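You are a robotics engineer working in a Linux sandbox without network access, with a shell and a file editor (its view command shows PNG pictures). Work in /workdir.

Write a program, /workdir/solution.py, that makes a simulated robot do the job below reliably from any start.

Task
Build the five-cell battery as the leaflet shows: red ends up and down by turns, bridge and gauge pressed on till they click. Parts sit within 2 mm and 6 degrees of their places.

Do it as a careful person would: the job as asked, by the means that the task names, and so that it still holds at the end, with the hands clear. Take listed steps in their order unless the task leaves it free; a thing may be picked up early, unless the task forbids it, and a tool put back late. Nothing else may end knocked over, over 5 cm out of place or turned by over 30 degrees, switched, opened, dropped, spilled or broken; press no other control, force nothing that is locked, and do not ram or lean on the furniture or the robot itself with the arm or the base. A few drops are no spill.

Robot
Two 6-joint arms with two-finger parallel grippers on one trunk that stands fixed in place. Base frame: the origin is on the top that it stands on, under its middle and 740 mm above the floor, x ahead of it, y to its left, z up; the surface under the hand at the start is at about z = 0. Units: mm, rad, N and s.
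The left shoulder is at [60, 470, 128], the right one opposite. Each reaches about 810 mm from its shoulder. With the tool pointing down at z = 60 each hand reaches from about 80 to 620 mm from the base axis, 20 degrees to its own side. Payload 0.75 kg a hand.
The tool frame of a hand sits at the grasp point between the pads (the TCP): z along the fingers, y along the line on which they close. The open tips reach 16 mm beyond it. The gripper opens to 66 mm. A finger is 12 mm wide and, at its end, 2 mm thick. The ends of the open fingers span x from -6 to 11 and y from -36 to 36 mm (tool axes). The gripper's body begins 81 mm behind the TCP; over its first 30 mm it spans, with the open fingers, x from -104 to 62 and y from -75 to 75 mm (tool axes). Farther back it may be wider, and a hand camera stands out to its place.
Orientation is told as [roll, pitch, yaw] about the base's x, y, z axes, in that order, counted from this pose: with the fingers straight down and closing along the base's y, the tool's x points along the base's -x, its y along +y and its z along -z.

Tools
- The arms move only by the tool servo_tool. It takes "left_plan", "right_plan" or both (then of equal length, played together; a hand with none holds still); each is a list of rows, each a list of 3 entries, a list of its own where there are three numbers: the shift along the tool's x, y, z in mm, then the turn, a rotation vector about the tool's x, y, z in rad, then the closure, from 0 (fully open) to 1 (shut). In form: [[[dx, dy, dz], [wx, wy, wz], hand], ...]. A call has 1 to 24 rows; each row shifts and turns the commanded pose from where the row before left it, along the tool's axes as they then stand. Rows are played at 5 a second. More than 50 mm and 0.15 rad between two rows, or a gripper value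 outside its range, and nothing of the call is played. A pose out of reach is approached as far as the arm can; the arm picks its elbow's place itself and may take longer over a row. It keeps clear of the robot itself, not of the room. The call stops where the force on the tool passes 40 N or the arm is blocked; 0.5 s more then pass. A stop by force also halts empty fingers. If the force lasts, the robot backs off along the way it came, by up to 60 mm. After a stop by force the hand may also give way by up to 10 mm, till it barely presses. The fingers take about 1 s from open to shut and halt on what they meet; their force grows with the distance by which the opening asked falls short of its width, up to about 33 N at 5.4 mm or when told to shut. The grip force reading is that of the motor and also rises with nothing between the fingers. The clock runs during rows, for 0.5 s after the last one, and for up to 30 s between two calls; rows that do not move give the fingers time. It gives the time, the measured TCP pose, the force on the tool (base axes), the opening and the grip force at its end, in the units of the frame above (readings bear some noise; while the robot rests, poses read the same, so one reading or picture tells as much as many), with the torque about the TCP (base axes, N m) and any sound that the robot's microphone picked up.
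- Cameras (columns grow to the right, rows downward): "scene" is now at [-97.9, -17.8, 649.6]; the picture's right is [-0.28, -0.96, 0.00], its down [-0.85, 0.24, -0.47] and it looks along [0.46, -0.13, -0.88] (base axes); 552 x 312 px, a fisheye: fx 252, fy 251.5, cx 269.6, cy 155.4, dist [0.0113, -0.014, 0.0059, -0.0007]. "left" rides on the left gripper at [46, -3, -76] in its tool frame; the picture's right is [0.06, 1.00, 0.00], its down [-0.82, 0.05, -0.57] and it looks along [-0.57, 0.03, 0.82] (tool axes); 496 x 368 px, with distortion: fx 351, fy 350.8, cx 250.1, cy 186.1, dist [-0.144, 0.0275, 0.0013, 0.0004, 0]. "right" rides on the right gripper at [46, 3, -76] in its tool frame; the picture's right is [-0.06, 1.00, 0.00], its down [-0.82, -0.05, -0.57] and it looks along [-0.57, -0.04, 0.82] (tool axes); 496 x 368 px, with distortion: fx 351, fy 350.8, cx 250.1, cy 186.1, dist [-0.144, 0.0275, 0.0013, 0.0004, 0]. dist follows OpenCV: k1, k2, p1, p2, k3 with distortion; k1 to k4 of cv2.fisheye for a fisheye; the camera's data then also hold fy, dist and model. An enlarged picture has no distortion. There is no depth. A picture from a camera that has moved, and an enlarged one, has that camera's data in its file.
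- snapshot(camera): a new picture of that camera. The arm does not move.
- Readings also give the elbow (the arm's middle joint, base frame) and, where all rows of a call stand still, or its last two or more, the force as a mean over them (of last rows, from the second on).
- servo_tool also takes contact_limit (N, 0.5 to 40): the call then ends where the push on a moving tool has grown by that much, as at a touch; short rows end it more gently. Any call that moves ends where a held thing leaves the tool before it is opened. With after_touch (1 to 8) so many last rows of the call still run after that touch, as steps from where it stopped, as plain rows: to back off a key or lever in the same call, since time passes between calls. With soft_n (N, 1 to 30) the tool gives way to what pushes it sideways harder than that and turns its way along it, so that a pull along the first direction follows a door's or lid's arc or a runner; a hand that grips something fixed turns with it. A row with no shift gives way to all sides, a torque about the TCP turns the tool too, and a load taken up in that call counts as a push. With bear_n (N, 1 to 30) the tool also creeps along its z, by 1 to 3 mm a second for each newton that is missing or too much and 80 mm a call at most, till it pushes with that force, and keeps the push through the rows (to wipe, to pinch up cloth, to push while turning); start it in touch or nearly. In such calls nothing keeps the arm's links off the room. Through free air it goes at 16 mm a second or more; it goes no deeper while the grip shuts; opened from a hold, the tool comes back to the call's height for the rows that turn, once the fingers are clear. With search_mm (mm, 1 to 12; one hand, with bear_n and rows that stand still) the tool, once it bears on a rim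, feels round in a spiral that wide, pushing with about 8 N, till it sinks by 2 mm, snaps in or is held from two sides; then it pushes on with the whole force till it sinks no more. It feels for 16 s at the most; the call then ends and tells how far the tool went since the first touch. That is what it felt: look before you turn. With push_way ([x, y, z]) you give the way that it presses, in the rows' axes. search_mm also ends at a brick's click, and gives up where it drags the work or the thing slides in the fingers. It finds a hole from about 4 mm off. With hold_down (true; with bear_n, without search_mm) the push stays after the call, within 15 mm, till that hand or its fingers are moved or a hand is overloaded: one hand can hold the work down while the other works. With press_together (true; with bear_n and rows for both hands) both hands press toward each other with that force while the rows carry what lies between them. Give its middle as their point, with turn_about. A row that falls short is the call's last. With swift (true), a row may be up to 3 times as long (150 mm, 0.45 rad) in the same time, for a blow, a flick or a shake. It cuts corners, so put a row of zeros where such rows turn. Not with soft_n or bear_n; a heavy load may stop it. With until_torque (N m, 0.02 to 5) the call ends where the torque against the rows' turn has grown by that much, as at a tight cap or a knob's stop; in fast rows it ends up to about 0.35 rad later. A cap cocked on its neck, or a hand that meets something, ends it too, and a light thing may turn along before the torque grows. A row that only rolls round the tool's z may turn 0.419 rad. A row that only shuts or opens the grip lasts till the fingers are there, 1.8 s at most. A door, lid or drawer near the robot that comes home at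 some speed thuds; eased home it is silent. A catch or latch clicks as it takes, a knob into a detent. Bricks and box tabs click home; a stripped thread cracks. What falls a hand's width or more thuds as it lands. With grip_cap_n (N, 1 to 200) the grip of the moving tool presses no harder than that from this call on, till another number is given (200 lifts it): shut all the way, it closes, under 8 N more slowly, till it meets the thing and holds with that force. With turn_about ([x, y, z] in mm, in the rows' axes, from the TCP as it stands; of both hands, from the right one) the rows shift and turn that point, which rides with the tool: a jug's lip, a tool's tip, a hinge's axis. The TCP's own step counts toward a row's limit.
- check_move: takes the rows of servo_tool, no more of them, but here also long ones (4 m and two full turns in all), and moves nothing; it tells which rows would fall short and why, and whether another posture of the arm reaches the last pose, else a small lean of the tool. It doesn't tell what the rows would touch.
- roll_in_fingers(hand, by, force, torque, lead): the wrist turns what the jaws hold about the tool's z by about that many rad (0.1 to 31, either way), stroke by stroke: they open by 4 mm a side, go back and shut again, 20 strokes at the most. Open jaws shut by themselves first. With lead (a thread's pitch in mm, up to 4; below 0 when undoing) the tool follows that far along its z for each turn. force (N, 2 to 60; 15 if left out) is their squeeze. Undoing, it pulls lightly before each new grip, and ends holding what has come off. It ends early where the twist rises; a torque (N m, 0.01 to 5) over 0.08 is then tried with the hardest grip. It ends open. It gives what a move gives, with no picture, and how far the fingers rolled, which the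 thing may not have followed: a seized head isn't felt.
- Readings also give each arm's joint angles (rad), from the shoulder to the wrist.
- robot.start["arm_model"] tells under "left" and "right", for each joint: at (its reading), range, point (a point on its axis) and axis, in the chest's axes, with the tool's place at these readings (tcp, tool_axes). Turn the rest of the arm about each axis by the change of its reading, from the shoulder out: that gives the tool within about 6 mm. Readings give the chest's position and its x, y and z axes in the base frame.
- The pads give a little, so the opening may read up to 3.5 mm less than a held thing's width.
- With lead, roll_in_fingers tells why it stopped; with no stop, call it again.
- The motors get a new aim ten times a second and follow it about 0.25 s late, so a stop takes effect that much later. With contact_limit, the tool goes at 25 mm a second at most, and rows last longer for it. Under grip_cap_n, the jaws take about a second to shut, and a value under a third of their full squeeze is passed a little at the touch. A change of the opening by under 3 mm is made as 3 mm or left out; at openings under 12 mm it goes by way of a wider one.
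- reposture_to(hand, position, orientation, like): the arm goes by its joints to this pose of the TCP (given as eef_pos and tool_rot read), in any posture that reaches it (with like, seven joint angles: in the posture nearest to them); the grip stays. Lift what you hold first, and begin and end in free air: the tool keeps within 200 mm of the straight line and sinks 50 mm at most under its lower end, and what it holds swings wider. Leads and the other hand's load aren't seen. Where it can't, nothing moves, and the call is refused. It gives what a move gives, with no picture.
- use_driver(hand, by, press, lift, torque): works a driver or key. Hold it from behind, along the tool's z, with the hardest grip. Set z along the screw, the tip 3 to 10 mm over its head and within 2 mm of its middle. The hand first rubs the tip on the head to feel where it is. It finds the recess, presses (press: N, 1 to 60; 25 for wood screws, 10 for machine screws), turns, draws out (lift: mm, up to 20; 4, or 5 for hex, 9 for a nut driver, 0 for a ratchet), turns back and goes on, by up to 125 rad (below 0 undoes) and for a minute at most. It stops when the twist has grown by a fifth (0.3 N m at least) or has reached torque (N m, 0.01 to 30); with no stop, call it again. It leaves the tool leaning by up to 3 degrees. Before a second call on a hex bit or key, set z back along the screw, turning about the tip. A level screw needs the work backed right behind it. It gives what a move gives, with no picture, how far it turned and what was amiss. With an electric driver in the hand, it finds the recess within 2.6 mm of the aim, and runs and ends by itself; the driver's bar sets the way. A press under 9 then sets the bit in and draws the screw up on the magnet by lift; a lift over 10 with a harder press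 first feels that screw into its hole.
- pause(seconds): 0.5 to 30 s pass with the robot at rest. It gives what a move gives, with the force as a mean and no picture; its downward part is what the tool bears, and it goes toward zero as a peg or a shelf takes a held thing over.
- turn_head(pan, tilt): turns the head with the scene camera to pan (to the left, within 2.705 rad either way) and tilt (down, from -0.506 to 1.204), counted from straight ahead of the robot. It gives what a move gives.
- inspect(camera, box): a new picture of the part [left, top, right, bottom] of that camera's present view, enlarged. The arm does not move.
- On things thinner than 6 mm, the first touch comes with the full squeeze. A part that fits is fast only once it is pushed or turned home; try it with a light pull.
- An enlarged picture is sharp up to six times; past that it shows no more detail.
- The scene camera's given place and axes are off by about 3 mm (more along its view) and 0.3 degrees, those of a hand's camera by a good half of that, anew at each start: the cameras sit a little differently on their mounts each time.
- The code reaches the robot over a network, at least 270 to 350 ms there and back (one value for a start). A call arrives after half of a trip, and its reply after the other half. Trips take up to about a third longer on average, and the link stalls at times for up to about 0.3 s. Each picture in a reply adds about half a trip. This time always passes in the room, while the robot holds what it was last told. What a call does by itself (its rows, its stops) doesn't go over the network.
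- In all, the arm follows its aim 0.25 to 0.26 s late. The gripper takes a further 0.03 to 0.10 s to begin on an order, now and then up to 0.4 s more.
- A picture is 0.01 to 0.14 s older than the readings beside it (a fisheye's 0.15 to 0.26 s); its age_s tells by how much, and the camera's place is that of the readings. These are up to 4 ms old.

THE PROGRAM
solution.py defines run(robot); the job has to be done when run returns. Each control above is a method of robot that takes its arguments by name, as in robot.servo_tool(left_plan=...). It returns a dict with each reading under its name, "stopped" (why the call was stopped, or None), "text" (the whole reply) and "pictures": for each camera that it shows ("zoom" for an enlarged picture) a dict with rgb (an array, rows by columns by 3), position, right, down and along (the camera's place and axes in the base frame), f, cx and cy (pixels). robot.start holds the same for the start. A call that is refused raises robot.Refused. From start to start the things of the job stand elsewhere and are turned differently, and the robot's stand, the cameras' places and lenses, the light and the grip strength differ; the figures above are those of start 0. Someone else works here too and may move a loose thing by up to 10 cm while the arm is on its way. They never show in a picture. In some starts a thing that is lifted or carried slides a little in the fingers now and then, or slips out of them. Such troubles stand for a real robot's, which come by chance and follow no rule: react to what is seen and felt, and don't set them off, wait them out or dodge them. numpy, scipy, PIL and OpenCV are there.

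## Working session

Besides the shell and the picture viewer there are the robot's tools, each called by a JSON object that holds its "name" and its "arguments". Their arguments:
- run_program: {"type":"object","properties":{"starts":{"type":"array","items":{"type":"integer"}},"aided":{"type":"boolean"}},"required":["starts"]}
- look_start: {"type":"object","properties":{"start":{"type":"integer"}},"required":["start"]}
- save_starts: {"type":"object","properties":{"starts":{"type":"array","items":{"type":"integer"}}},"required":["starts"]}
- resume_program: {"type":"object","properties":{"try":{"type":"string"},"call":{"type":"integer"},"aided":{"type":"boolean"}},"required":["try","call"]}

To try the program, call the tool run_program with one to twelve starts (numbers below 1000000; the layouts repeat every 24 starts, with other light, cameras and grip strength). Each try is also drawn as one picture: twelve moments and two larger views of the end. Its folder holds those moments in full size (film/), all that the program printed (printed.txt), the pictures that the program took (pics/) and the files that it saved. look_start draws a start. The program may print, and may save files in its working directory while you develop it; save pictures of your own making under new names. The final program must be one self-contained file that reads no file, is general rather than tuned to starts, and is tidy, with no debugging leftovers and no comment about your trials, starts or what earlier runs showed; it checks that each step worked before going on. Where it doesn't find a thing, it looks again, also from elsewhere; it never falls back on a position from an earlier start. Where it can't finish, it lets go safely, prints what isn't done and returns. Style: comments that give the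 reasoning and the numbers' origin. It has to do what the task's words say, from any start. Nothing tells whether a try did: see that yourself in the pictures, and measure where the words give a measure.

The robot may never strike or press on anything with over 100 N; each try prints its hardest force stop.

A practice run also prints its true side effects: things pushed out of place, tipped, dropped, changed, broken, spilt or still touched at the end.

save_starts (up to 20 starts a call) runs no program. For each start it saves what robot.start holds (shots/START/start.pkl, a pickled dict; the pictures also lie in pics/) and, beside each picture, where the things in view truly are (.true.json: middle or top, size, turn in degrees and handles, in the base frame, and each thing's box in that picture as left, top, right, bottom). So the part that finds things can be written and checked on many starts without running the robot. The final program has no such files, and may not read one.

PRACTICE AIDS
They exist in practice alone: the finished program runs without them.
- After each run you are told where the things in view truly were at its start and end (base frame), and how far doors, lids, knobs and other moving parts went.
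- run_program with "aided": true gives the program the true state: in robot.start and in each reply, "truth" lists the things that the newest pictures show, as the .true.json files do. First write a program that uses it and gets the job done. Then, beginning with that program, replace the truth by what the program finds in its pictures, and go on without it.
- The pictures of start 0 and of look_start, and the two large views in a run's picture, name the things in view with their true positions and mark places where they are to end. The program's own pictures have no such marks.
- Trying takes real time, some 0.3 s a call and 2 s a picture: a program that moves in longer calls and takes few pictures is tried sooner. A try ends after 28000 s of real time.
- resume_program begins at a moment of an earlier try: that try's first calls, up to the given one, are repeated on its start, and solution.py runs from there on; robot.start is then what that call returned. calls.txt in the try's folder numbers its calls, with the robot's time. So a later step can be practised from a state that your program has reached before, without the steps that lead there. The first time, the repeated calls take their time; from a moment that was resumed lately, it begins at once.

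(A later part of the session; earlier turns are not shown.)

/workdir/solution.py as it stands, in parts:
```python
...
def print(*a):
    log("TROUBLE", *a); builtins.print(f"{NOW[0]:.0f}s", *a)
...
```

```bash
cd /workdir; cat src/p6* src/p7*
```

```text
# ---------------------------------------------------------------- what is known, and how well

class Node:
    """A frame that hangs on another one, or on the bench. Its error is a twist in its own axes."""

    def __init__(self, number, kind=None):
        self.slot, self.kind = slice(6 * number, 6 * number + 6), kind
        self.parent = self.local = None             # no local pose: not found yet, or lost
        self.heading = np.zeros(3)                  # the way its x pointed when it last left the fingers

    @property
    def found(self):
        return self.local is not None and (self.parent is None or self.parent.found)

    @property
    def pose(self):
        return self.parent.pose @ self.local if self.parent else self.local

    @property
    def skin(self):
        return apply(self.pose, self.kind.skin)

    def jacobian(self, size):
        rows = adjoint(inv(self.local)) @ self.parent.jacobian(size) if self.parent else np.zeros((6, size))
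        rows[:, self.slot] += np.eye(6)
        return rows

    def correct(self, error):
        if self.local is not None:
            self.local = self.local @ step(error)


class Tool(Node):
    """The true tool frame. Its errors are the six angles by which the joints differ from their readings."""
    found = True

    def __init__(self, number, arm):
        super().__init__(number)
        self.arm, self.offsets = arm, np.zeros(6)

    @property
    def joints(self):
        return self.arm.joints + self.offsets

    @property
    def pose(self):
        return tool_pose(self.joints)

    def jacobian(self, size):
        rows = np.zeros((6, size))
        rows[:, self.slot] = tool_slopes(self.joints)
        return rows

    def correct(self, error):
        self.offsets = self.offsets + error


class Belief:
    """One Kalman filter over the tool, the two cameras and all things."""

    def __init__(self, arm, kinds):
        self.tool, self.hand, self.head = Tool(0, arm), Node(1), Node(2)
        self.things = [Node(number, kind) for number, kind in enumerate(kinds, 3)]
        self.size = 6 * (3 + len(kinds))
        self.doubt = np.zeros((self.size, self.size))

    def put(self, node, parent, local, doubt):
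        """Forget all about a node, and hang it up anew."""
        node.parent, node.local = parent, local
        self.doubt[node.slot], self.doubt[:, node.slot] = 0, 0
        self.loosen(node, doubt)

    def loosen(self, node, doubt):
        self.doubt[node.slot, node.slot] += doubt

    def between(self, viewer, node):
        """The node's pose in the viewer's frame (None is the bench's), and how all errors bear on that."""
        if viewer is None:
            return node.pose, node.jacobian(self.size)
        pose = inv(viewer.pose) @ node.pose
        return pose, node.jacobian(self.size) - adjoint(inv(pose)) @ viewer.jacobian(self.size)

    def hand_over(self, node, parent):
        """From now on the node moves with this parent."""
        change = np.eye(self.size)
        node.local, change[node.slot] = self.between(parent, node)
        node.parent, self.doubt = parent, change @ self.doubt @ change.T

    def observe(self, jacobian, surprise, noise):
        gain = self.doubt @ jacobian.T @ np.linalg.inv(jacobian @ self.doubt @ jacobian.T + noise)
        keep = np.eye(self.size) - gain @ jacobian
        self.doubt = keep @ self.doubt @ keep.T + gain @ noise @ gain.T
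        for node in (self.tool, self.hand, self.head, *self.things):
            node.correct((gain @ surprise)[node.slot])

    def absorb(self, jacobian, doubt, moved, information, floor):
        """Take in an edge fit that has `moved` a pose from its prior, whose covariance was `doubt`."""
        strengths, ways = np.linalg.eigh(information)
        root = (ways * np.sqrt(np.maximum(strengths, 1e-9))).T
        alone = moved + np.linalg.solve(root.T @ root, np.linalg.solve(doubt, moved))     # without the prior's pull
        self.observe(root @ jacobian, root @ alone, np.eye(6) + root @ floor @ root.T)


# ---------------------------------------------------------------- looking

HEAD = -0.5, 1.0                    # pan and tilt that put the whole work area in the middle of the fisheye
AREA = (20, 520), (-630, 170)       # x and y between which the job's things are looked for
KINDS = [LEAFLET, BOARD, RACK, HOLDER, BRIDGE, SPACER, *[CELL] * 5, CARD, GAUGE]       # in the order of the search


def grid(xs, ys, gap, z=0):
    return np.array([(x, y, z) for x in np.arange(xs[0], xs[1] + 1, gap) for y in np.arange(ys[0], ys[1] + 1, gap)])


def in_area(point):
    return all(low < value < high for value, (low, high) in zip(point, AREA))


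def resting(kind, rest, x, y, yaw, floor):
    """The pose of a thing that rests on a level floor with its middle over x, y."""
    pose = turn(z=yaw) @ rest
    middle, lowest = apply(pose, kind.middle), apply(pose, kind.corners)[:, 2].min()
    return shift(x - middle[0], y - middle[1], 0 if kind.lean == LEVEL else floor - lowest) @ pose


def resting_doubt(kind, pose, across):
    """The covariance of such a pose."""
    return spread([across, across, 0.2 + 25 * kind.lean, kind.lean, kind.lean, 0.2], level_at(pose, kind.middle))


class Sight(Belief):
    """Finds the things with the head's camera, and keeps track of them with both cameras."""

    def __init__(self, robot, arm):
        super().__init__(arm, KINDS)
        self.robot, self.arm = robot, arm
        self.holder, self.bridge = self.things[3:5]
        robot.turn_head(pan=HEAD[0], tilt=HEAD[1])
        self.lens = {self.head: robot.snapshot(camera="scene")["pictures"]["scene"],
                     self.hand: robot.start["pictures"]["right"]}
        self.mount = inv(read_tool(robot.start)) @ camera_pose(self.lens[self.hand])
        # The errors are those that the robot's description names.
        self.doubt_joints()
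        self.put(self.hand, self.tool, self.mount, spread([1.5] * 3 + [0.004] * 3))
        self.put(self.head, None, camera_pose(self.lens[self.head]), spread([3, 3, 5] + [0.005] * 3))
        self.white, self.last_joints = {}, arm.joints
        self.refuted = []           # kinds, and the points at which they could not be had

    def doubt_joints(self):
        self.put(self.tool, None, None, np.diag([0.02, 0.015, 0.015, 0.035, 0.035, 0.04]) ** 2)

    def known(self, *left_out):
        return [thing for thing in self.things if thing.found and thing not in left_out]

    def play(self, thing, by):
        """The covariance of a shift by about so many mm: between the pads, or along what the thing rests on."""
        lean, swing = thing.kind.lean, 1 / thing.kind.radius
        if thing.parent is self.tool:       # it slides along the pads, and turns above all about their closing line
            return spread(by * np.array([1, 0.2, 1, swing / 2, 0.045, swing / 2]), inv(thing.local) @ shift(z=12))
        axes = level_at(thing.pose, thing.kind.middle)
        return spread(by * np.array([1, 1, 2 * lean, 0.1 * lean, 0.1 * lean, swing]), axes)

    def nudged(self, thing, by):
        self.loosen(thing, self.play(thing, by))

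    def bodies(self, camera, things):
        view = inv(camera.pose)
        return [(thing.kind, view @ thing.pose) for thing in things]

    def scenery(self, camera):
        """The bodies that a search passes over: the known things and the arm's base, which is as black as the gauge."""
        return self.bodies(camera, self.known()) + [(tier, inv(camera.pose)) for tier in ARM_BASE]

    def photograph(self, camera, points, pitch=3):
        """An enlarged picture round these points, with the robot marked in it; None if they are out of view."""
        lens, seen = self.lens[camera], apply(inv(camera.pose), points)
        size = np.array(lens["rgb"].shape[1::-1])
        aside = np.hypot(*seen[:, :2].T) + 1e-9
        angle = np.arctan2(aside, seen[:, 2])
        # Only a box is wanted, so both lenses are taken simply: the hand's lies between a pinhole and a fisheye.
        radius = angle if camera is self.head else (angle + np.tan(np.minimum(angle, 1.2))) / 2
        pixels = [lens["cx"], lens["cy"]] + seen[:, :2] * (lens["f"] * radius / aside)[:, None]
        pixels = pixels[((pixels > 0) & (pixels < size)).all(1)]
        if len(pixels) < 3:
            return None
        margin = 8 if camera is self.head else 30
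        # Enlarging by more than six times shows no more.
        half = np.maximum(np.ptp(pixels, axis=0) / 2 + margin, size.max() / 12 if camera is self.head else size / 5)
        middle = (pixels.min(0) + pixels.max(0)) / 2
        box = np.r_[np.maximum(middle - half, 0), np.minimum(middle + half, size)]
        name = "scene" if camera is self.head else "right"
        data = self.robot.inspect(camera=name, box=box.astype(int).tolist())["pictures"]["zoom"]
        if camera is self.hand:     # the arm may have crept on since its last reading
            self.arm.joints = joints_for(camera_pose(data) @ inv(self.mount))
        # The joints' errors change a little with the posture: by some mrad for a radian.
        self.loosen(self.tool, np.eye(6) * (2e-3 ** 2 * np.linalg.norm(self.arm.joints - self.last_joints)))
        self.last_joints = self.arm.joints
        picture = Picture(data, self.white.get(camera, 128), pitch)
        self.hide_robot(picture, camera)
        if camera not in self.white:
            self.white[camera] = self.table_colour(picture, camera)
            hidden, picture = picture.hidden, Picture(data, self.white[camera], pitch)
            picture.hidden = hidden
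        return picture

    def table_colour(self, picture, camera):
        """Most of the work area is bare table, so the median of what shows of it is the table's colour."""
        pixels = picture.pixels(apply(inv(camera.pose), grid((100, 400), (-330, 150), 8)))
        column, row = pixels[picture.shows(pixels)].astype(int).T
        return np.median(picture.rgb[row, column], axis=0)

    def hide_robot(self, picture, camera):
        view, tool = inv(camera.pose), self.tool.pose
        pieces = [apply(tool, piece) for side in (1, -1) for piece in finger(side, self.arm.opening)]
        margin = 1.5
        if camera is self.head:
            _, upper, fore, rolled, _, _ = links(self.tool.joints)
            limbs = [upper[:3, 3], apply(upper, (0, 0, UPPER_ARM[2])), fore[:3, 3], rolled[:3, 3]]
            pieces += [apply(tool, piece) for piece in HAND]
            pieces += [np.vstack([ends[0] + 42 * BALL, ends[1] + 42 * BALL]) for ends in zip(limbs, limbs[1:])]
            for tier in ARM_BASE:
                picture.hide(apply(view, tier.skin))
            # Until the hand's camera has seen the bench, the arm's place is known only roughly.
            margin = 3 + 250 * np.sqrt(np.diag(self.doubt)[self.tool.slot].max())
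        for piece in pieces:
            picture.hide(apply(view, (piece[:, None] + margin * BALL).reshape(-1, 3)))

    def measure(self, picture, camera, thing, reach=10, least=FAIR):
        """Fit a thing to a picture. True if it is about where it should be, False if not, None if it hardly shows."""
        prior, jacobian = self.between(camera, thing)
        bodies = self.bodies(camera, [thing] + self.known(thing))
        points = visible_edges(picture, bodies).points
        if len(points) < 15 or agreement(picture, bodies)[1].sum() < 40:
            return None
        plain, floor = len(points) > len(thing.kind.rims) / 8, model_error(prior, points)
        doubt = jacobian @ self.doubt @ jacobian.T + floor
        merit, fit = best_fit(picture, bodies, doubt, reach)
        if merit < GOOD and plain and (thing.parent is self.tool or not (thing.parent or thing.kind in REPEATING)):
            # It may have slipped or been pushed. Only a clearly better fit is believed.
            play = self.play(thing, 6)
            afresh = best_fit(picture, bodies, doubt + play, 10)
            if afresh[0] > max(merit + 0.08, LIKELY if thing.parent else GOOD):
                self.loosen(thing, play)
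                (merit, fit), doubt = afresh, doubt + play
        # In front of the black holder or fingers, the card's black chips tell nothing.
        if merit < least or (not (thing.kind is CARD and thing.parent) and mistaken(picture, bodies, fit.pose)):
            return False if plain else None
        # Where many edges are not met, some that are met are the wrong ones.
        floor *= (1 + 10 * max(0, 0.85 - fit.quality)) ** 2
        self.absorb(jacobian, doubt, twist(inv(prior) @ fit.pose), fit.information, floor)
        return True

    def whole(self, thing):
        """The model of a thing together with the parts that sit in it."""
        parts = [(self.whole(part), part.local) for part in self.things
                 if part.parent is thing and part.local is not None]
        if not parts:
            return thing.kind
        colours = dict.fromkeys(thing.kind.colours + [colour for kind, _ in parts for colour in kind.colours])
        prisms = thing.kind.prisms + [prism.moved(pose) for kind, pose in parts for prism in kind.prisms]
        return Kind(thing.kind.name, list(colours), prisms, lean=thing.kind.lean)

    def refute(self, thing):
        """Forget where a thing was taken to be, and note that it could not be had there."""
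        self.refuted.append((thing.kind, thing.pose[:3, 3]))
        thing.local = None

    def mistrust(self, kind, pose):
        """What a fit's merit is cut by: where a thing could not be had, something else may be mistaken for it."""
        return 0.1 * sum(other is kind and np.linalg.norm(point - pose[:3, 3]) < 20 for other, point in self.refuted)

    def find(self, thing, camera, overview):
        """Look for a thing at every patch of its main colour that nothing known explains, the largest first."""
        kind, eye, others = self.whole(thing), camera.pose, self.scenery(camera)
        free = unexplained(overview, others)
        patches = np.uint8(free & (overview.paints == kind.colours[0]))
        count, _, stats, middles = cv2.connectedComponentsWithStats(patches)
        areas, best = stats[:, cv2.CC_STAT_AREA], (FAIR, None, None)
        for patch in sorted(range(1, count), key=lambda n: -areas[n])[:8]:
            ray = overview.rays(middles[[patch]] * overview.pitch)
            way = eye[:3, :3] @ ray[0]
            spot = eye[:3, 3] + way * (20 - eye[2, 3]) / way[2]
            if best[0] < GOOD and areas[patch] > kind.radius / 8 and (in_area(spot) or kind is LEAFLET):
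                picture = self.photograph(camera, spot + 1.4 * kind.radius * BALL)
                places = [(spot, self.floor_under(spot[None])[0])]
                behind = eye[:3, 3] + way * min(cast(others, ray)[0][0], 1e4)
                if behind[2] > 15 and kind.lean > 0.1 and in_area(behind):      # it may lie on top of what is there
                    places.append((behind + way * 9 / way[2], behind[2]))
                for place in places if picture else ():
                    merit, pose = self.search(kind, camera, picture, *place)
                    if merit > FAIR:
                        best = max(best, (merit - self.mistrust(thing.kind, pose), pose, picture), key=first)
        _, pose, picture = best
        if picture is not None:
            # The card's plain back does not show its top. But it topples over its long edge, which keeps its heading.
            if kind is CARD and pose[2, 1] > 0.5 and pose[:3, 0] @ thing.heading < 0:
                pose = pose @ turn(y=np.pi)
            self.put(thing, None, pose, resting_doubt(kind, pose, 20))
            if not self.measure(picture, camera, thing, 4):
                thing.local = None
            elif kind.lean > 0.1:
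                self.settle(thing)

    def search(self, kind, camera, picture, spot, floor):
        """Try every way of resting and every yaw near a spot; gives the merit and the pose of the best."""
        view, others = inv(camera.pose), self.scenery(camera)
        free = unexplained(picture, others)

        def slid(pose, across):
            score, seen = slide(picture, free, kind, view @ pose, resting_doubt(kind, pose, across))
            return score, inv(view) @ seen

        def fitted(pose, reach):
            """A fit counts for less where most of it is out of view, hidden, or explained by other things."""
            seen = view @ pose
            merit, fit = rated_fit(picture, [(kind, seen)] + others, seen, resting_doubt(kind, pose, 10), reach)
            if fit is None:
                return 0, pose
            whole, shown = (sketch(picture, [(kind, fit.pose)] + more)[1] == 0 for more in ([], others))
            share = picture.shows(picture.pixels(apply(fit.pose, kind.skin))).mean() / 0.8
            return merit * min(1, share, (shown & free).sum() / (0.65 * whole.sum() + 1)), inv(view) @ fit.pose

        best = 0, None
        for rest, odds in kind.rests:
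            if best[0] > 0.95 * odds:
                break
            yaws = circle(48 if kind.radius > 60 else 24)
            tries = [slid(resting(kind, rest, *spot[:2], yaw, floor), kind.radius / 5) for yaw in yaws]
            scores = np.array([score for score, _ in tries])
            peaks = [tries[k] for k in np.flatnonzero(scores >= np.maximum(np.roll(scores, 1), np.roll(scores, -1)))]
            merit, pose = max((fitted(slid(pose, 5)[1], 10) for _, pose in sorted(peaks, key=first)[-4:]), key=first)
            if kind.lean > 0.1 and 0.4 < merit < 0.9:     # it may lean on a board's edge
                pivot = frame(origin=apply(pose, kind.middle))
                leans = [pivot @ turn(0.35 * np.cos(way), 0.35 * np.sin(way)) @ inv(pivot) @ pose for way in circle(8)]
                merit, pose = max((merit + 0.02, pose), *(fitted(lean, 5) for lean in leans), key=first)
            best = max(best, (merit * odds, pose), key=first)
        if best[0] > FAIR and mistaken(picture, [(kind, view @ best[1])] + others, view @ best[1]):
            return max((fitted(best[1] @ turned, 5) for turned in LOOK_ALIKES[kind]), key=first)
        return best

    def floor_under(self, points):
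        """The height of the table, or of a board or plate, under each point."""
        floor = np.zeros(len(points))
        for board in self.known():
            if board.kind in (BOARD, RACK, HOLDER):
                plate = board.kind.prisms[0]
                floor[(abs(apply(inv(board.pose), points)[:, :2] - plate.middle) < plate.half - 1).all(1)] = BASE_TOP
        return floor

    def touches(self, thing, gap):
        """Take in that a thing touches what it seemed so far above. That tells its distance better than its size."""
        up = thing.pose[2, :3]
        rise = np.r_[up, np.cross(thing.kind.middle, up)][None] @ thing.jacobian(self.size)
        self.observe(rise, [-gap], np.eye(1) * 0.6 ** 2)

    def settle(self, thing):
        """A loose thing near the table or a board lies on it."""
        gap = (thing.skin[:, 2] - self.floor_under(thing.skin)).min()
        if gap < 10:
            self.touches(thing, gap)

    def check(self, thing, least=FAIR):
        """Measure a thing with the head's camera; it is lost if that shows it to be gone."""
        picture = self.photograph(self.head, thing.skin)
        verdict = picture and self.measure(picture, self.head, thing, least=least)
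        if verdict is False:
            thing.local = None
        return verdict

    def survey(self, camera, kind=None):
        """Search the camera's whole view for all that is missing, or for that of one kind."""
        missing = [thing for thing in self.things if thing.local is None and kind in (None, thing.kind)]
        overview = missing and self.photograph(camera, grid(*AREA, 30), pitch=2)
        for thing in missing if overview else ():
            self.find(thing, camera, overview)
```

```bash
cd /workdir; cat src/p8*
```

```text
# ---------------------------------------------------------------- planning

Grip = namedtuple("Grip", "pose width")         # the tool's pose in the part's frame, and the part's width there
PAD = 2.5, 16                       # x of the fingers' middle and z of their tips, in the tool's frame
SAFE = 25                           # the room that is kept on long moves
BACK_OFF = 45                       # from a grip to the pose from which it is looked at
STEEPEST = np.radians(57)           # a flatter tool has its camera on the table
REGRIP = 3                          # the cost of putting a part down on the way; a plain grip in the open costs 0.2


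def grips(points, width, bite, angles, across=np.eye(4)):
    """Grips that close along the part's y (turned by `across`) at these points, with the tips `bite` beyond them.

    The angles, in degrees about the closing line, count from a hand that comes down the part's z.
    """
    to_tool = shift(-PAD[0], 0, bite - PAD[1])
    return [Grip(shift(*point) @ across @ turn(y=np.radians(angle)) @ DOWN @ turn(z=half) @ to_tool, width)
            for point, angle, half in product(points, angles, (0, np.pi))]


LENGTHWISE, EDGEWISE = turn(z=np.pi / 2), turn(x=np.pi / 2)
GRIPS = {
    # Only the top 6.5 mm of the card, its ends and a gap of 18 mm in its middle are free of chips.
    CARD: (grips([(0, 0, 14.5)], 1.6, 5, (0, 20, -20, 35, -35))
           + grips([(22, 0, 16.5)], 1.6, 3, (20,)) + grips([(-22, 0, 16.5)], 1.6, 3, (-20,))),
    # A tip that leans on a lying cell clears the table by 2 mm. Two grips at a slant turn a cell end for end.
    CELL: (grips([(0, 0, 20)], 18, 4, (0, 15, 37, 45, 53, 90))
           + grips([(0, 0, -20)], 18, 4, (180, 165, 143, 135, 127, 90))
           + grips([(0, 0, 0)], 18, 4, (90, 70, 110)) + grips([(0, 0, 27), (0, 0, -27)], 18, 4, (90,))),
    # The two bars are taken across their width or, if they stand on an edge, by their faces where these are plain.
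    SPACER: (grips([(x, 0, 0) for x in (0, -24, 24, -62, 62)], 28, 2.5, (0,))
             + grips([(x, 0, 0) for x in (-12, 12, -36, 36, -62, 62)], 8, -4, (0, 180), EDGEWISE)),
    BRIDGE: (grips([(x, 0, 0) for x in (0, -24, 24, -66, 66)], 32, 4.5, (0,))
             + grips([(x, 0, 0) for x in (-33, 33, -70, 70)], 13.4, -4, (0, 180), EDGEWISE)),
    # The gauge's lowest 5.3 mm go into the socket.
    GAUGE: (grips([(0, 0, 3)], 17.8, 3.5, (0,)) + grips([(0, 0, 3)], 34, 3.5, (0,), LENGTHWISE)
            + grips([(0, 0, 3)], 17.8, 2, (20, 37)) + grips([(0, 0, 3)], 34, 2, (20, 37, 50), LENGTHWISE)
            + grips([(0, 0, 0)], 17.8, 2.5, (20, 45, 90, 135, 160, 180))
            + grips([(0, 0, 0)], 34, 2.5, (20, 45, 70, 90, 110, 135, 160, 180), LENGTHWISE)
            + grips([(0, 0, 0)], 17.8, 2.5, (0, 25, -25, 45, -45), EDGEWISE))}
# A card that has fallen flat is taken by its large chip or, if it lies on its chips, by its ends.
FALLEN_CARD = (grips([(14.5, -4.2, 2)], 11, 0, (-37, -45, -53), LENGTHWISE)
               + grips([(14.5, -1, 6.5)], 11, 0, (-90,), LENGTHWISE)
               + grips([(0, 0, 9)], 56, 0, (37, 45, 53), LENGTHWISE) + grips([(0, -3, 0)], 56, 0, (90,), LENGTHWISE))
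# The turns that leave a part as it was.
SYMMETRIES = {kind: np.array([turn(z=angle) for angle in circle(count)])
              for kind, count in ((CARD, 1), (CELL, 24), (SPACER, 2), (BRIDGE, 1), (GAUGE, 2))}
# The ways in which a part can be let go on the bare table. The card stands only in a slot. A bar that is
# held by its faces is set down on an edge, so far past its balance that it sinks flat as the fingers leave.
BARS = SPACER, BRIDGE
SETTINGS = {CARD: ON_ITS_SIDE, **dict.fromkeys((CELL, GAUGE), (UPRIGHT, OVERTURNED, ON_ITS_SIDE[0])),
            **dict.fromkeys(BARS, (UPRIGHT, turn(x=1), turn(x=-1)))}
# The gauge is so small and light that the pads turn it square to them from this far off, in rad.
SKEWS = {GAUGE: (0, 0.2, -0.2, 0.4, -0.4)}


def hull_points():
    """Points on the hand, how far each moves with the opening, and the radius that closes the gaps between them."""
    pieces = [(piece, side, 10 if k else 4) for side in (1, -1) for k, piece in enumerate(finger(side, 0))]
    pieces += [(piece, 0, 15) for piece in HAND]
    rows = np.array([(*point, side, (gap - 4) / 2) for piece, side, gap in pieces for point in studded(piece, gap)])
    return rows[:, :3], rows[:, 3:4] * (0, 0.5, 0), rows[:, 4]


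HULL, HULL_SIDES, HULL_RADII = hull_points()


def room(points, radii, obstacles, enough):
    """The least gap between these balls and the obstacles, which are (kind, pose)."""
    gap = enough
    for kind, pose in obstacles:
        own = (points - pose[:3, 3]) @ pose[:3, :3]
        near = (abs(own - kind.middle) - kind.half).max(1) - radii < gap
        if near.any():
            gap = min(gap, (kind.distance(own[near]) - radii[near]).min())
    return gap


def off_limits(tool, enough):
    """About how far the hand is from the zone round the arm's base, where the robot reckons with open fingers."""
    return room(apply(tool, HULL + WIDE * HULL_SIDES), 0 * HULL_RADII, [(KEEP_OUT, np.eye(4))], enough)


def clearance(joints, opening, obstacles, enough, load=np.zeros((0, 3))):
    """The room round the elbow, the forearm, the hand and the points of its load.

    All is taken 2 mm higher than it is, since a fingertip that just clears a top is in no danger.
    """
    frames = links(joints)
    arm = [apply(frames[1], (0, 0, UPPER_ARM[2])), *np.linspace(frames[2][:3, 3], frames[4][:3, 3], 8)]
    points = np.vstack([arm, apply(frames[5], np.vstack([HULL + opening * HULL_SIDES, load]))])
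    points[:, 2] += 2
    radii = np.r_[[48] * len(arm), HULL_RADII, np.zeros(len(load))]        # the links are 42 mm in radius
    # The zone round the base is known to about 10 mm; within that, the robot itself is asked.
    return min(room(points, radii, obstacles, enough), (points[:, 2] - radii).min(), off_limits(frames[5], enough) + 12)


# Swerves for a long move: the shoulder lifts the hand and the elbow draws it in or out; failing these, all joints help.
BULGES = [*[(0, -up - inward, inward, 0, 0, 0) for up in (0, 0.1, 0.2, 0.35, 0.5) for inward in (0, -0.2, 0.3)],
          *np.random.default_rng(0).normal((0, -0.2, 0, 0, 0, 0), 0.25, (60, 6))]


def free_way(start, goal, opening, obstacles, load):
    """The first arch that has the safe room, or else the one that lacks the least share of it.

    Toward the ends, where things are near anyway, the room may narrow by 1 mm for every 6 mm of the way.
    """
    best = np.inf, None
    for bulge in BULGES:
        way = arch(start, goal, bulge, 12 + int(3 * stride(start, goal) + 20 * np.linalg.norm(bulge)))
        gaps = np.array([clearance(joints, opening, obstacles, SAFE, load) for joints in way])
        gone = np.cumsum([0] + [48 * stride(a, b) for a, b in zip(way, way[1:])])
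        wanted = np.minimum(SAFE, np.minimum(gaps[0] + gone / 6, gaps[-1] + (gone[-1] - gone) / 6))
        best = min(best, (((wanted - gaps - 2) / np.maximum(wanted, 3)).max(), way), key=first)
        if best[0] < 0.1:
            break
    if best[0] > 0.85:      # next to no room at all
        raise Trouble("there is no free way for the hand")
    return best[1]


def strain(tools):
    """What poses of the tool cost by themselves: by their lean, and by joints near their ends."""
    lean, slant = np.arccos(np.clip(-tools[..., 2, 2], -1, 1)), tools[..., 2, 1]
    joints = joints_for(np.array([tools, tools @ shift(z=-BACK_OFF), lifted(tools, 35)]))
    spare = spare_turn(joints)
    cost = 2 * lean ** 2 + 8 * slant ** 2 + np.exp(-abs(spare[0]) / 0.12).sum(-1) + 0.03 * joints[0, ..., 5] ** 2
    # Where the fingers close at a slant of over 37 degrees, the lower end of their rail comes near the table.
    return np.where((lean < STEEPEST) & (abs(slant) < 0.6) & (spare.min((0, -1)) > 0), cost, np.inf)


def tightness(tool, width, obstacles, squeeze):
    """What it costs that the open hand comes near other things, at a grip and on its way there.

    It may lack so much room as `squeeze` says: the fingers are wedges, and push a loose thing aside.
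    """
    gap = min(clearance(joints_for(tool @ shift(z=-back)), width + 5, obstacles, 10) + back / 12
              for back in (0, 12, 28, BACK_OFF))
    return np.inf if gap < -squeeze else 6 * (np.exp(-gap / 2.5) - np.exp(-4))


def free_spots(obstacles):
    """The x and y of the two freest spots in front of the robot, where the hand can lean every way."""
    spots = grid((140, 320), (-330, 0), 20, 9)
    merit = np.array([room(spot[None], np.zeros(1), obstacles, 90) for spot in spots])
    merit -= 0.05 * np.linalg.norm(spots - (200, -200, 9), axis=1)
    best = spots[merit.argmax()]
    return best[:2], spots[np.argmax(merit - 1e3 * (np.linalg.norm(spots - best, axis=1) < 70)), :2]


def stopovers(kind, obstacles):
    """The poses in which a part can be put down there."""
    return [resting(kind, rest, x, y, yaw, 0) for x, y in free_spots(obstacles) for rest in SETTINGS[kind]
            for yaw in circle(1 if kind is CELL and abs(rest[2, 2]) > 0.5 else 12)]


def on_edge(kind, pose):
    return kind in BARS and abs(pose[2, 1]) > 0.7


def skewed(pose, angle):
    """The pose of a thing after it has turned on the spot."""
    return frame(turn(z=angle)[:3, :3] @ pose[:3, :3], pose[:3, 3])


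Move = namedtuple("Move", "cost skew grip target final")


def best_move(kind, pose, goal, obstacles, squeeze, reluctance, held=None):
    """The first move of the cheapest way for a part to its goal, maybe by stopovers, where it is gripped anew.

    `held` is the grip that the part is in already. With no goal, any stopover will do. The dear checks, of
    tightness and of the caller's `reluctance` to have the tool at a pose, are made only on ways that look best.
    """
    known = FALLEN_CARD if kind is CARD and pose[2, 2] < 0.5 else GRIPS[kind]
    options, symmetries = known + [held] * bool(held), SYMMETRIES[kind]
    skews = (0,) if held else SKEWS.get(kind, (0,))
    places = [skewed(pose, skew) for skew in skews] + stopovers(kind, obstacles) + [goal] * (goal is not None)
    places = np.array(places)[:, None] @ symmetries
    tools = places[:, None] @ np.array([grip.pose for grip in options])[:, None]
    cost = strain(tools) + 0.1                          # by place, grip and symmetry
    unchecked, sources = np.ones(cost.shape, bool), len(skews)
    ends = np.arange(sources, len(places)) if goal is None else np.array([len(places) - 1])
    weight = np.where(np.isin(np.arange(len(places)), ends), 2, 1)       # the last placing has to be the surest
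    cost *= weight[:, None, None]
    # A grip far from the middle lets a part swing, which tells most where it has to go in.
    swing = np.array([0.03 * np.linalg.norm(apply(grip.pose, (PAD[0], 0, 12))[:2]) for grip in options])
    cost[:sources] += 8 * np.abs(skews)[:, None, None] + swing[:, None]
    cost[ends] += 3 * swing[:, None]
    if held:
        cost[0], cost[0, -1], unchecked[0] = np.inf, 0, False
    while True:
        least = cost.min(2)
        takes = least + np.where(np.arange(len(options)) < len(known), 0, np.inf)
        takes[0] = least[0]
        carries = takes[:, None] + least[None] + REGRIP     # from, to, grip
        carries[:, :sources] = np.inf
        totals, before, _ = dijkstra(carries.min(2), indices=range(sources), return_predecessors=True, min_only=True)
        way = [ends[totals[ends].argmin()]]
        if np.isinf(totals[way[0]]):
            return Move(np.inf, 0, None, None, False)
        while way[0] >= sources:
            way.insert(0, before[way[0]])
        stances = [(place, grip, cost[place, grip].argmin())
                   for leg in zip(way, way[1:]) for grip in [carries[leg].argmin()] for place in leg]
        doubtful = [stance for stance in stances if unchecked[stance]]
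        if not doubtful:
            (source, grip, symmetry), (place, _, turned) = stances[:2]
            grip = Grip(symmetries[symmetry] @ options[grip].pose, options[grip].width)
            return Move(totals[way[-1]], skews[source], grip, places[place, turned], len(way) == 2 and goal is not None)
        for stance in doubtful:
            extra = tightness(tools[stance], options[stance[1]].width, obstacles, squeeze)
            cost[stance] += weight[stance[0]] * (extra + reluctance(tools[stance]) if np.isfinite(extra) else extra)
            unchecked[stance] = False
```

```bash
cd /workdir; head -260 src/p9*
```

```text
# ---------------------------------------------------------------- the job

# The leaflet's steps: each part's pose in the holder (the gauge's in the bridge) and how deep it goes in,
# both as the models give them, and how well it has to be aimed: to about a third of what the chamfers catch.
Step = namedtuple("Step", "name kind seat depth aim clicks", defaults=[False])
STEPS = [Step("the card", CARD, shift(0, -28, 25), 18.6, 0.5),
         *[Step(f"a cell, red end {end}, in socket {k + 1}", CELL, shift(*SOCKETS[k], 38.6) @ way_up, 19.7, 0.7)
           for end, way_up, sockets in (("up", UPRIGHT, (0, 2, 4)), ("down", OVERTURNED, (1, 3))) for k in sockets],
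         Step("the spacer", SPACER, shift(z=52.3), 28.7, 0.7),
         Step("the bridge", BRIDGE, shift(z=78.6), 6, 0.6, clicks=True),
         Step("the gauge", GAUGE, shift(z=15.7), 5.3, 0.45, clicks=True)]
# A fallen card is held at a slant. If its slot cannot be reached so, it is first stood there the other way round.
CARD_REVERSED = STEPS[0]._replace(name="the reversed card", seat=STEPS[0].seat @ turn(z=np.pi))
ABOVE_ALL = 140                     # a height of the TCP at which the fingers clear the finished battery
PARK = shift(300, -480, 260) @ DOWN                 # from here the arm hides nothing from the head's camera
TOUCH, PRESS = 6, 31                # N: just over the joints' friction, and the most that a push fit takes
SPRING = 3                          # N/mm: how the arm gives way
WIGGLES = 1.5, 2, 2.5               # radii of the circles that free a part from a rim, about a chamfer's width
PATIENCE = 30                       # setbacks in all


class Job:
    def __init__(self, robot):
        self.arm = Arm(robot)
        if robot.start["left_eef_pos"][1] < 300:        # the left hand would be in the way, and in the view
            robot.reposture_to(hand="left", position=[330, 430, 260], orientation=[0, 0, 0],
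                               like=[0, 0, 0, 1.6, 0, 1.6, 0])
        self.sight = Sight(robot, self.arm)
        self.tool, self.holder = self.sight.tool, self.sight.holder
        self.held, self.calibrated = None, False
        self.fast = {}              # by step: the parts that have clicked home, and those locked in under them
        self.setbacks = 0           # since the last step that was finished
        self.dice = np.random.default_rng(0)

    # ------------------------------------------------------------ moving

    def obstacles(self, *left_out):
        return ([(thing.kind, thing.pose) for thing in self.sight.known(self.held, *left_out)]
                + [(kind, np.eye(4)) for kind in FIXTURES])

    def straight(self, tool, pace=0.2, **options):
        """Move the true tool along a line to this pose."""
        start = self.tool.pose
        move = twist(inv(start) @ tool)
        way = joints_for(np.array([start @ step(share * move) for share in np.linspace(0, 1, 8)]))
        self.arm.follow(paced(way - self.tool.offsets, pace), **options)

    def load(self):
        return apply(self.held.local, self.held.kind.skin) if self.held else np.zeros((0, 3))

    def travel(self, tool, opening=None):
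        """Swing over to this pose by the joints, in an arch as low as the things in between allow."""
        widest = max(self.arm.opening, opening or 0)
        way = free_way(self.tool.joints, joints_for(tool), widest, self.obstacles(), self.load())
        self.arm.follow(paced(way - self.tool.offsets, 0.75), opening)
        if self.arm.push > 10 and self.tool.pose[2, 3] > tool[2, 3] + 5:       # friction alone does not do both
            raise Halted("the hand has come down on something")

    def with_headroom(self, tool):
        """The lowest pose over this one that has room for the 15 mm by which a swing may miss its end."""
        poses, obstacles, load = [lifted(tool, height) for height in range(0, 61, 10)], self.obstacles(), self.load()
        poses = poses[:1] + [pose for pose in poses[1:] if spare_turn(joints_for(pose)).min() > 0]
        return max(poses, key=lambda pose: clearance(joints_for(pose), self.arm.opening, obstacles, 15, load) // 3)

    def home_in(self, tool, within, tries, point=(0, 0, 0)):
        """Bring this point of the tool to its place, sideways above all. The joints stick, so it takes some tries."""
        for _ in range(tries):
            if np.linalg.norm((apply(self.tool.pose, point) - apply(tool, point)) * (1, 1, 0.3)) < within:
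                break
            self.straight(tool)

    def lower(self, tool, height, force, rim=None):
        """From this height over a pose, go down till the tool pushes with this force or a catch clicks.

        The force reading bears the joints' friction, so it is averaged with what the arm tells as a spring.
        Parts stick on chamfers: one that stops early, at the height `rim` or under it, is wiggled so that it slides on.
        """
        clicks, wiggles, aim, push = self.arm.clicks, list(WIGGLES), height, 0
        while aim > -force / SPRING - 6 and self.arm.push < PRESS and self.arm.clicks == clicks:
            if push < force:
                aim -= np.clip((force - push) / SPRING, 1.2, 2.5)
                self.straight(lifted(tool, aim), 0.1, free=False)
            elif rim and wiggles and 4 < height < rim + 4.5:
                radius = wiggles.pop(0)
                way = [shift(radius * np.cos(angle), radius * np.sin(angle), aim) @ tool for angle in circle(16)]
                way += [lifted(tool, aim)] * 2
                self.arm.follow(list(joints_for(np.array(way)) - self.tool.offsets), free=False)
            else:
                break
            height = self.tool.pose[2, 3] - tool[2, 3]
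            push = (self.arm.push + SPRING * (height - aim)) / 2

    def ease(self):
        """Take the push off the tool, so that it does not jump when the fingers open."""
        self.straight(self.tool.pose, free=False)

    def withdraw(self):
        """Get out from between the things, and out of the head camera's view."""
        if not self.held and self.arm.closure == 1:
            self.arm.grip(min(WIDE, self.arm.opening + 7))
        if self.tool.pose[2, 3] < ABOVE_ALL:
            self.straight(lifted(self.tool.pose, 35) if self.held else self.tool.pose @ shift(z=-30), 0.3, free=False)
            self.straight(lifted(self.tool.pose, max(0, ABOVE_ALL - self.tool.pose[2, 3])), 0.5)
        self.travel(PARK)

    # ------------------------------------------------------------ looking

    def look(self, *things, head=True):
        """Measure things with the hand's camera and the head's: True for those in place, False if gone, else None."""
        verdicts = dict.fromkeys(things)
        for camera in [self.sight.head] * head + [self.sight.hand]:
            picture = self.sight.photograph(camera, np.vstack([thing.skin for thing in things]))
            for thing in verdicts if picture else ():
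                verdict = self.sight.measure(picture, camera, thing)
                if verdict or verdicts[thing] is None:
                    verdicts[thing] = verdict
        return verdicts

    def confirm(self, part):
        """Measure a loose part from close by. If it is not there as it was, it may at least still be in view."""
        if not self.look(part, head=False)[part]:
            self.sight.refute(part)
            self.sight.survey(self.sight.hand)
            raise Trouble(f"the {part.kind.name} is not where it was")

    def viewpoint(self, point, distance, roll):
        """A pose that has the hand's camera looking at a point, with plenty of room and the wrist rolled about so."""
        obstacles, poses = self.obstacles(), []
        for yaw, pitch in product(circle(16), (0, 0.3)):
            # The camera is 46 mm beside the TCP and 76 mm behind it; at a slant of 1 in 2 it sees past the fingers.
            pose = shift(*point) @ turn(z=yaw) @ turn(y=pitch) @ DOWN @ shift(distance / 2 - 46, 0, 76 - distance)
            joints = joints_for(pose)
            if spare_turn(joints).min() > 0:
                poses.append((abs(joints[5] - roll) - clearance(joints, WIDE, obstacles, 45) / 10, pose))
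        return min(poses, key=first, default=(0, PARK))[1]

    def calibrate(self):
        """Look at the holder from three sides, which shows the errors of the joints and of the cameras."""
        self.calibrated = False
        self.sight.doubt_joints()
        for roll in (0, -1.3, 1.3):
            self.travel(self.viewpoint(apply(self.holder.pose, (0, 0, 20)), 215, roll))
            gone = self.sight.check(self.holder) is False
            if gone or not self.look(self.holder, *self.built(), head=False)[self.holder]:
                raise Trouble("the holder is not where it was")
        self.calibrated = True

    def seek(self, kind):
        """The things of this kind that are not built in yet; if none is known, the bench is searched from all sides."""
        def spare():
            return [thing for thing in self.sight.known(*self.built()) if thing.kind is kind]

        for spot in grid((170, 370), (-520, 80), 200):
            if spare():
                break
            self.travel(self.viewpoint(spot, 300, 0), None if self.held else WIDE)
            self.sight.survey(self.sight.head)
            self.sight.survey(self.sight.hand)
        if not spare():
            self.sight.refuted.clear()      # since it is nowhere else, the places that have failed get another turn
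            raise Trouble(f"the {kind.name} cannot be found")
        return spare()

    def take_stock(self):
        """Look the whole bench over: check what is known, and search for what is missing, first in its own place."""
        sight = self.sight
        for thing in sight.things:
            if thing.found and thing is not self.held and thing not in self.fast.values():
                sight.nudged(thing, 0.5 if thing.parent else 3)
                loose = thing.kind in GRIPS and not thing.parent       # if in doubt, these are sought afresh
                sight.check(thing, GOOD if thing.kind in REPEATING else LIKELY if loose else FAIR)
        if self.calibrated:
            sight.survey(sight.head, HOLDER)
        for stage in STEPS if self.calibrated and self.holder.found else ():
            lost = [thing for thing in sight.things if thing.kind is stage.kind and thing.local is None]
            if lost and not self.seated(stage):
                self.presume(lost[0], stage, 1)
                if not (sight.check(lost[0]) and self.seated(stage)):
                    lost[0].local = None
            if not self.done(stage):
                break
        sight.survey(sight.head)
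        self.seek(HOLDER)

    # ------------------------------------------------------------ what is done

    def base(self, stage):
        return self.sight.bridge if stage.kind is GAUGE else self.holder

    def presume(self, part, stage, within):
        """Take a part to be in this step's place, within so many mm."""
        self.sight.put(part, self.base(stage), stage.seat, spread(within * np.array([1, 1, 1, 0.03, 0.03, 0.03])))

    def seated(self, stage):
        """The part that is in this step's place, if any.

        The bounds lie between what the cameras err by and the least that a part is off by when it has missed.
        """
        if stage.name in self.fast:
            return self.fast[stage.name]
        for part in self.sight.known(self.held) if self.base(stage).found else ():
            for turned in SYMMETRIES[part.kind] if part.kind is stage.kind else ():
                error = twist(inv(self.base(stage).pose @ stage.seat @ turned) @ part.pose)
                aside, high, askew = np.hypot(*error[:2]), abs(error[2]), np.linalg.norm(error[3:])
                if aside < 3.5 and high < 2.5 + stage.depth / 6 and askew < 0.22:
                    return part
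        return None

    def done(self, stage):
        return stage.name in self.fast or (not stage.clicks and self.seated(stage) is not None)

    def built(self):
        return [self.seated(stage) for stage in STEPS if self.done(stage)]

    def clicked(self, stage, part):
        self.fast.update({step.name: self.seated(step) for step in STEPS if self.done(step)}, **{stage.name: part})

    # ------------------------------------------------------------ handling

    @property
    def squeeze(self):
        """The room that a grip may lack: at first only the models' error, and more with each setback."""
        return min(max(1.5, self.setbacks), 6)

    def reluctance(self, tool):
        """A pose near the arm's base has to be allowed by the robot, if possible with 6 mm to spare."""
        cost = self.dice.uniform(0, max(0, self.setbacks - 1))      # after setbacks, other grips get their turn
        if off_limits(tool, 20) == 20:
            return cost
        inward = SHOULDER[:2] - tool[:2, 3]
        for margin, more in ((6, 0), (1, 4)):
            joints = joints_for(shift(*inward * margin / np.hypot(*inward)) @ tool)
            if self.arm.reaches(tool_pose(joints - self.tool.offsets)):
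                return cost + more
        return np.inf

    def plan(self, part, stage):
        """The next move for a part toward this step's place. With no step, or to lay a bar flat, any free spot does."""
        goal = self.base(stage).pose @ stage.seat if stage and not on_edge(part.kind, part.pose) else None
        held = Grip(inv(part.local), self.arm.load) if part is self.held else None
        return best_move(part.kind, part.pose, goal, self.obstacles(part), self.squeeze, self.reluctance, held)

    def choose(self, stage):
        """The part for this step, and its first move."""
        def rank(part):
            """One that has fallen onto the holder goes first, then the one that has to be turned over least."""
            apart = HOLDER.distance(apply(inv(self.holder.pose), part.skin)).min()
            return apart > 8, round(-part.pose[2, 2] * stage.seat[2, 2])

        spare = sorted(self.seek(stage.kind), key=rank)
        for _, parts in groupby(spare, rank):
            part, move = min(((part, self.plan(part, stage)) for part in parts), key=lambda choice: choice[1].cost)
            if move.grip:
                return part, move
        if stage is not STEPS[0] or self.seated(CARD_REVERSED):
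            self.sight.refute(spare[0])
            raise Trouble(f"no grip reaches the {stage.kind.name}")
        self.carry_out(CARD_REVERSED)
        return self.choose(stage)
```

```bash
cd /workdir; tail -n +261 src/p9*
```

```text
    def pick(self, part, move):
        """Come near in two stages, measuring the part anew at each; then grip it, check its width and lift it."""
        sight, grip = self.sight, move.grip
        width = grip.width + 18 * abs(move.skew)

        def tool_at(back):
            return skewed(part.pose, move.skew) @ grip.pose @ shift(z=-back)

        def opening():
            """As much room between the fingers and the part as they have on their far sides."""
            joints, obstacles = joints_for(tool_at(0)), self.obstacles(part)
            gap = max((8, 6, 4, 2.5), key=lambda gap: min(gap, clearance(joints, width + 2 * gap, obstacles, 10)))
            return min(width + 2 * gap, WIDE)

        self.travel(tool_at(BACK_OFF), max(opening(), 14))
        sight.nudged(part, 2.5)
        self.confirm(part)
        if np.isinf(tightness(tool_at(0), grip.width, self.obstacles(part), self.squeeze)):
            raise Trouble(f"the {part.kind.name} has to be gripped in another way")
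        self.straight(tool_at(18), opening=opening())
        self.confirm(part)
        self.home_in(tool_at(18), 1, 3)
        try:
            self.straight(tool_at(0), 0.1, contact_limit=12)
            self.home_in(tool_at(0), 1.3, 1)
        except Halted:      # the tips may have touched the top that the part lies on
            if np.linalg.norm(self.tool.pose[:3, 3] - tool_at(0)[:3, 3]) > 3.5:
                raise
        self.arm.grip(0)
        if not grip.width - 4 < self.arm.opening < width + 2:       # the pads give by up to 3.5 mm
            sight.refute(part)
            raise Trouble(f"the fingers missed the {part.kind.name}")
        self.held, self.arm.load = part, grip.width
        sight.refuted.clear()
        part.local = part.local @ inv(part.pose) @ skewed(part.pose, move.skew)
        sight.hand_over(part, self.tool)
        # The pads centre the part and turn it square. Then they give by 1 mm; less means that it is wedged askew.
        askew = max(0, self.arm.opening + 0.7 - grip.width) / 8
        sight.loosen(part, spread([1, 3, 1, 0.06 + askew, 0.03 + askew, 0.1 + askew], grip.pose @ shift(z=12)))
        local, jacobian = sight.between(self.tool, part)
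        square = [1, 3, 5]
        sight.observe((adjoint(inv(grip.pose)) @ jacobian)[square], -twist(local @ grip.pose)[square],
                      np.diag([0.5, 0.02 + askew, 0.02 + askew + abs(move.skew) / 3]) ** 2)
        self.straight(self.with_headroom(lifted(self.tool.pose, 35)), 0.3, free=False)

    def look_at_load(self, slide, *others):
        """Measure the held part, which may have slid between the pads by about so many mm, and what it is to go on."""
        self.sight.nudged(self.held, slide)
        seen = self.look(*others, self.held)
        if others and seen[others[-1]] is False:
            raise Trouble(f"the {others[-1].kind.name} is not where it was")
        return seen[self.held]

    def disown(self):
        """From now on the held part no longer moves with the tool."""
        part, self.held, self.arm.load = self.held, None, None
        self.sight.hand_over(part, None)
        part.heading = part.pose[:3, 0]
        return part

    def release(self):
        """Open by just 3.5 mm a side, so as not to touch the neighbours, and back off along the fingers."""
        self.ease()
        opening = max(self.arm.load + 7, 13)
        self.disown()
        self.arm.grip(opening)
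        self.straight(self.tool.pose @ shift(z=-BACK_OFF), 0.3, free=False)

    def put_down(self, target):
        """Set the held part down by feel, and see how it has come to rest."""
        part = self.held
        self.travel(lifted(target, 35) @ inv(part.local))
        height = 6 if self.look_at_load(2) else 35
        self.straight(lifted(target, height) @ inv(part.local))
        self.lower(target @ inv(part.local), height, TOUCH - 1)
        self.release()
        if on_edge(part.kind, target):
            flat = resting(part.kind, UPRIGHT, *target[:2, 3], np.arctan2(target[1, 0], target[0, 0]), 0)
            self.sight.put(part, None, flat, resting_doubt(part.kind, flat, 10))
        self.sight.nudged(part, 3)
        self.sight.settle(part)
        self.confirm(part)

    def set_aside(self):
        """Put the held part on a free spot. If it cannot rest there as it is held, it is let go as it touches."""
        part = self.held
        target = self.plan(part, None).target
        if target is None:
            target = resting(part.kind, DOWN @ part.local, *free_spots(self.obstacles())[0], 0, 0)
        self.put_down(target)

    def insert(self, stage, target):
        """Aim the held part from just over its place and feel it in; if it stands on the rim, look and aim anew."""
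        part, base = self.held, self.base(stage)
        seat, clicks = inv(base.pose) @ target, self.arm.clicks
        nose = apply(inv(seat), (*seat[:2, 3], apply(seat, part.kind.corners)[:, 2].min()))

        def tool_at(height):
            return lifted(base.pose @ seat, height) @ inv(part.local)

        def height():
            return part.pose[2, 3] - (base.pose @ seat)[2, 3]

        def level():
            return np.linalg.norm(twist(inv(base.pose @ seat) @ part.pose)[3:]) < 0.1

        def look(slide):
            if not self.look_at_load(slide, self.holder, base):
                if slide > 1:       # even with room all round
                    self.set_aside()
                raise Trouble(f"the {part.kind.name} did not show in the fingers")
            if np.isinf(strain(tool_at(0)) + tightness(tool_at(0), self.arm.load, self.obstacles(), self.squeeze)):
                raise Trouble(f"the {part.kind.name} has shifted too far in the fingers")

        self.travel(self.with_headroom(tool_at(stage.depth + 28)))
        look(2)
        self.home_in(tool_at(height()), 2.5, 2, apply(part.local, nose))        # so as to pass between its neighbours
        for _ in range(4):
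            self.straight(tool_at(stage.depth + 7), free=False)
            self.sight.nudged(self.holder, 0.5)
            look(0.5)
            self.home_in(tool_at(stage.depth + 2.5), stage.aim, 8, apply(part.local, nose))
            self.lower(tool_at(0), stage.depth + 2.5, TOUCH, rim=stage.depth)
            if stage.clicks and self.arm.clicks == clicks and height() < 0.75 * stage.depth:
                self.lower(tool_at(0), height(), PRESS)
            if self.arm.clicks > clicks or (not stage.clicks and height() < stage.depth / 2):
                break
            self.sight.nudged(self.holder, 1)
            look(1)
            if level() and height() < stage.depth / 2:
                break
            if level() and -min(4.5, stage.depth / 4) < height() - stage.depth < 4.5:
                self.sight.touches(part, height() - stage.depth + 0.4)      # on the rim, or a little down its chamfer
        else:
            raise Trouble(f"{stage.name} does not go in")
        if stage.clicks and self.arm.clicks > clicks:
            self.clicked(stage, part)
        self.release()
        self.verify(stage, part)

    def press(self, stage):
        """Press a part that lies in its place home, with the tips of the shut fingers."""
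        part, clicks = self.seated(stage), self.arm.clicks
        top = part.kind.prisms[0].z[1]
        tips = np.array([shift(z=top) @ turn(z=yaw) @ DOWN @ shift(-PAD[0], 0, -PAD[1]) for yaw in (0, np.pi)])
        tip = tips[strain(part.pose @ tips).argmin()]
        self.travel(lifted(part.pose @ tip, 25), 0)
        if not self.look(self.holder, part)[part]:
            raise Trouble(f"{stage.name} is not where it was")
        self.home_in(lifted(part.pose @ tip, 8), 1, 4)
        self.lower(part.pose @ tip, 8, PRESS)
        if self.arm.clicks > clicks:
            self.clicked(stage, part)
        self.straight(lifted(self.tool.pose, BACK_OFF), 0.3, free=False)
        self.arm.grip(30)
        if not self.done(stage):
            raise Trouble(f"{stage.name} did not click")
        self.verify(stage, part)

    def verify(self, stage, part):
        """See that the part is in its place, and that those before it still are."""
        self.presume(part, stage, 1.5)
        self.sight.nudged(self.holder, 1)
        loose = [thing for thing in self.built() if thing not in self.fast.values()]
        seen = self.look(self.holder, self.base(stage), *loose, part)
        if not seen[part] or self.seated(stage) is not part or False in map(seen.get, loose):
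            raise Trouble(f"not all is in its place after {stage.name}")
        self.presume(part, stage, 0.3)

    def carry_out(self, stage):
        """Make whatever moves this step needs, till its part is seen in place and, if it is to, has clicked."""
        if self.held and self.held.kind is not stage.kind:
            self.set_aside()
        for _ in range(5):          # the longest way has three stopovers and a press
            if self.seated(stage) and self.setbacks % 3 < 2:      # what does not click is taken out now and then
                self.press(stage)
            else:
                if not self.held:
                    self.pick(*self.choose(stage))
                move = self.plan(self.held, stage)
                if move.final:
                    self.insert(stage, move.target)
                elif move.grip:
                    self.put_down(move.target)
                else:
                    self.set_aside()
            if self.done(stage):
                self.setbacks = 0
                return
        raise Trouble(f"{stage.name} does not get to its place")

    def build(self):
        """Work through the steps. After any trouble, stand back, take stock and go on from what is really there."""
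        for attempt in range(PATIENCE):
            with self.troubles_noted():
                if attempt:
                    self.withdraw()
                self.take_stock()
                # What keeps failing is begun afresh, with empty fingers and a new measure of the arm's errors.
                if not self.calibrated or self.setbacks % 4 == 3:
                    if self.held:
                        self.set_aside()
                    self.calibrate()
                for stage in STEPS:
                    if not self.done(stage):
                        self.carry_out(stage)
                    if stage.kind is CARD:      # in the shadow of the cells it cannot be told from the black holder
                        self.fast[stage.name] = self.seated(stage)
                break

    def finish(self):
        """Put down what is still held, take the hand away, and tell how far the job got."""
        for _ in range(3):
            with self.troubles_noted():
                if self.held:
                    self.withdraw()
                    self.set_aside()
                self.withdraw()
                break
        missing = [stage.name for stage in STEPS if not self.done(stage)]
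        if missing:
            print(f"Not in place: {'; '.join(missing)}.")
        else:
            print("The battery is built; bridge and gauge have clicked.")

    @contextmanager
    def troubles_noted(self):
        """Whatever goes wrong, a refused call included, must not leave the hand at the work with a part in it."""
        try:
            yield
        except Exception as trouble:
            print(f"A setback: {trouble}.")
            self.setbacks += 1
            if isinstance(trouble, Dropped):
                self.disown().local = None


def run(robot):
    job = Job(robot)
    job.build()
    job.finish()
```

```bash
cd /workdir; cat src/p*.py > solution.py; cp solution.py tmp/final.py; python dev/lint.py tmp/final.py; awk 'length>120' solution.py; python -m pyflakes solution.py; grep -n -i -E "debug|trial|start [0-9]|open\(|pickle|truth|TODO" solution.py; wc solution.py; python -c "import solution; print('ok')"; rm -rf __pycache__
```

```text
unused: {}
undefined: []
 1844 12450 96454 solution.py
ok
python3.13: No module named pyflakes
```

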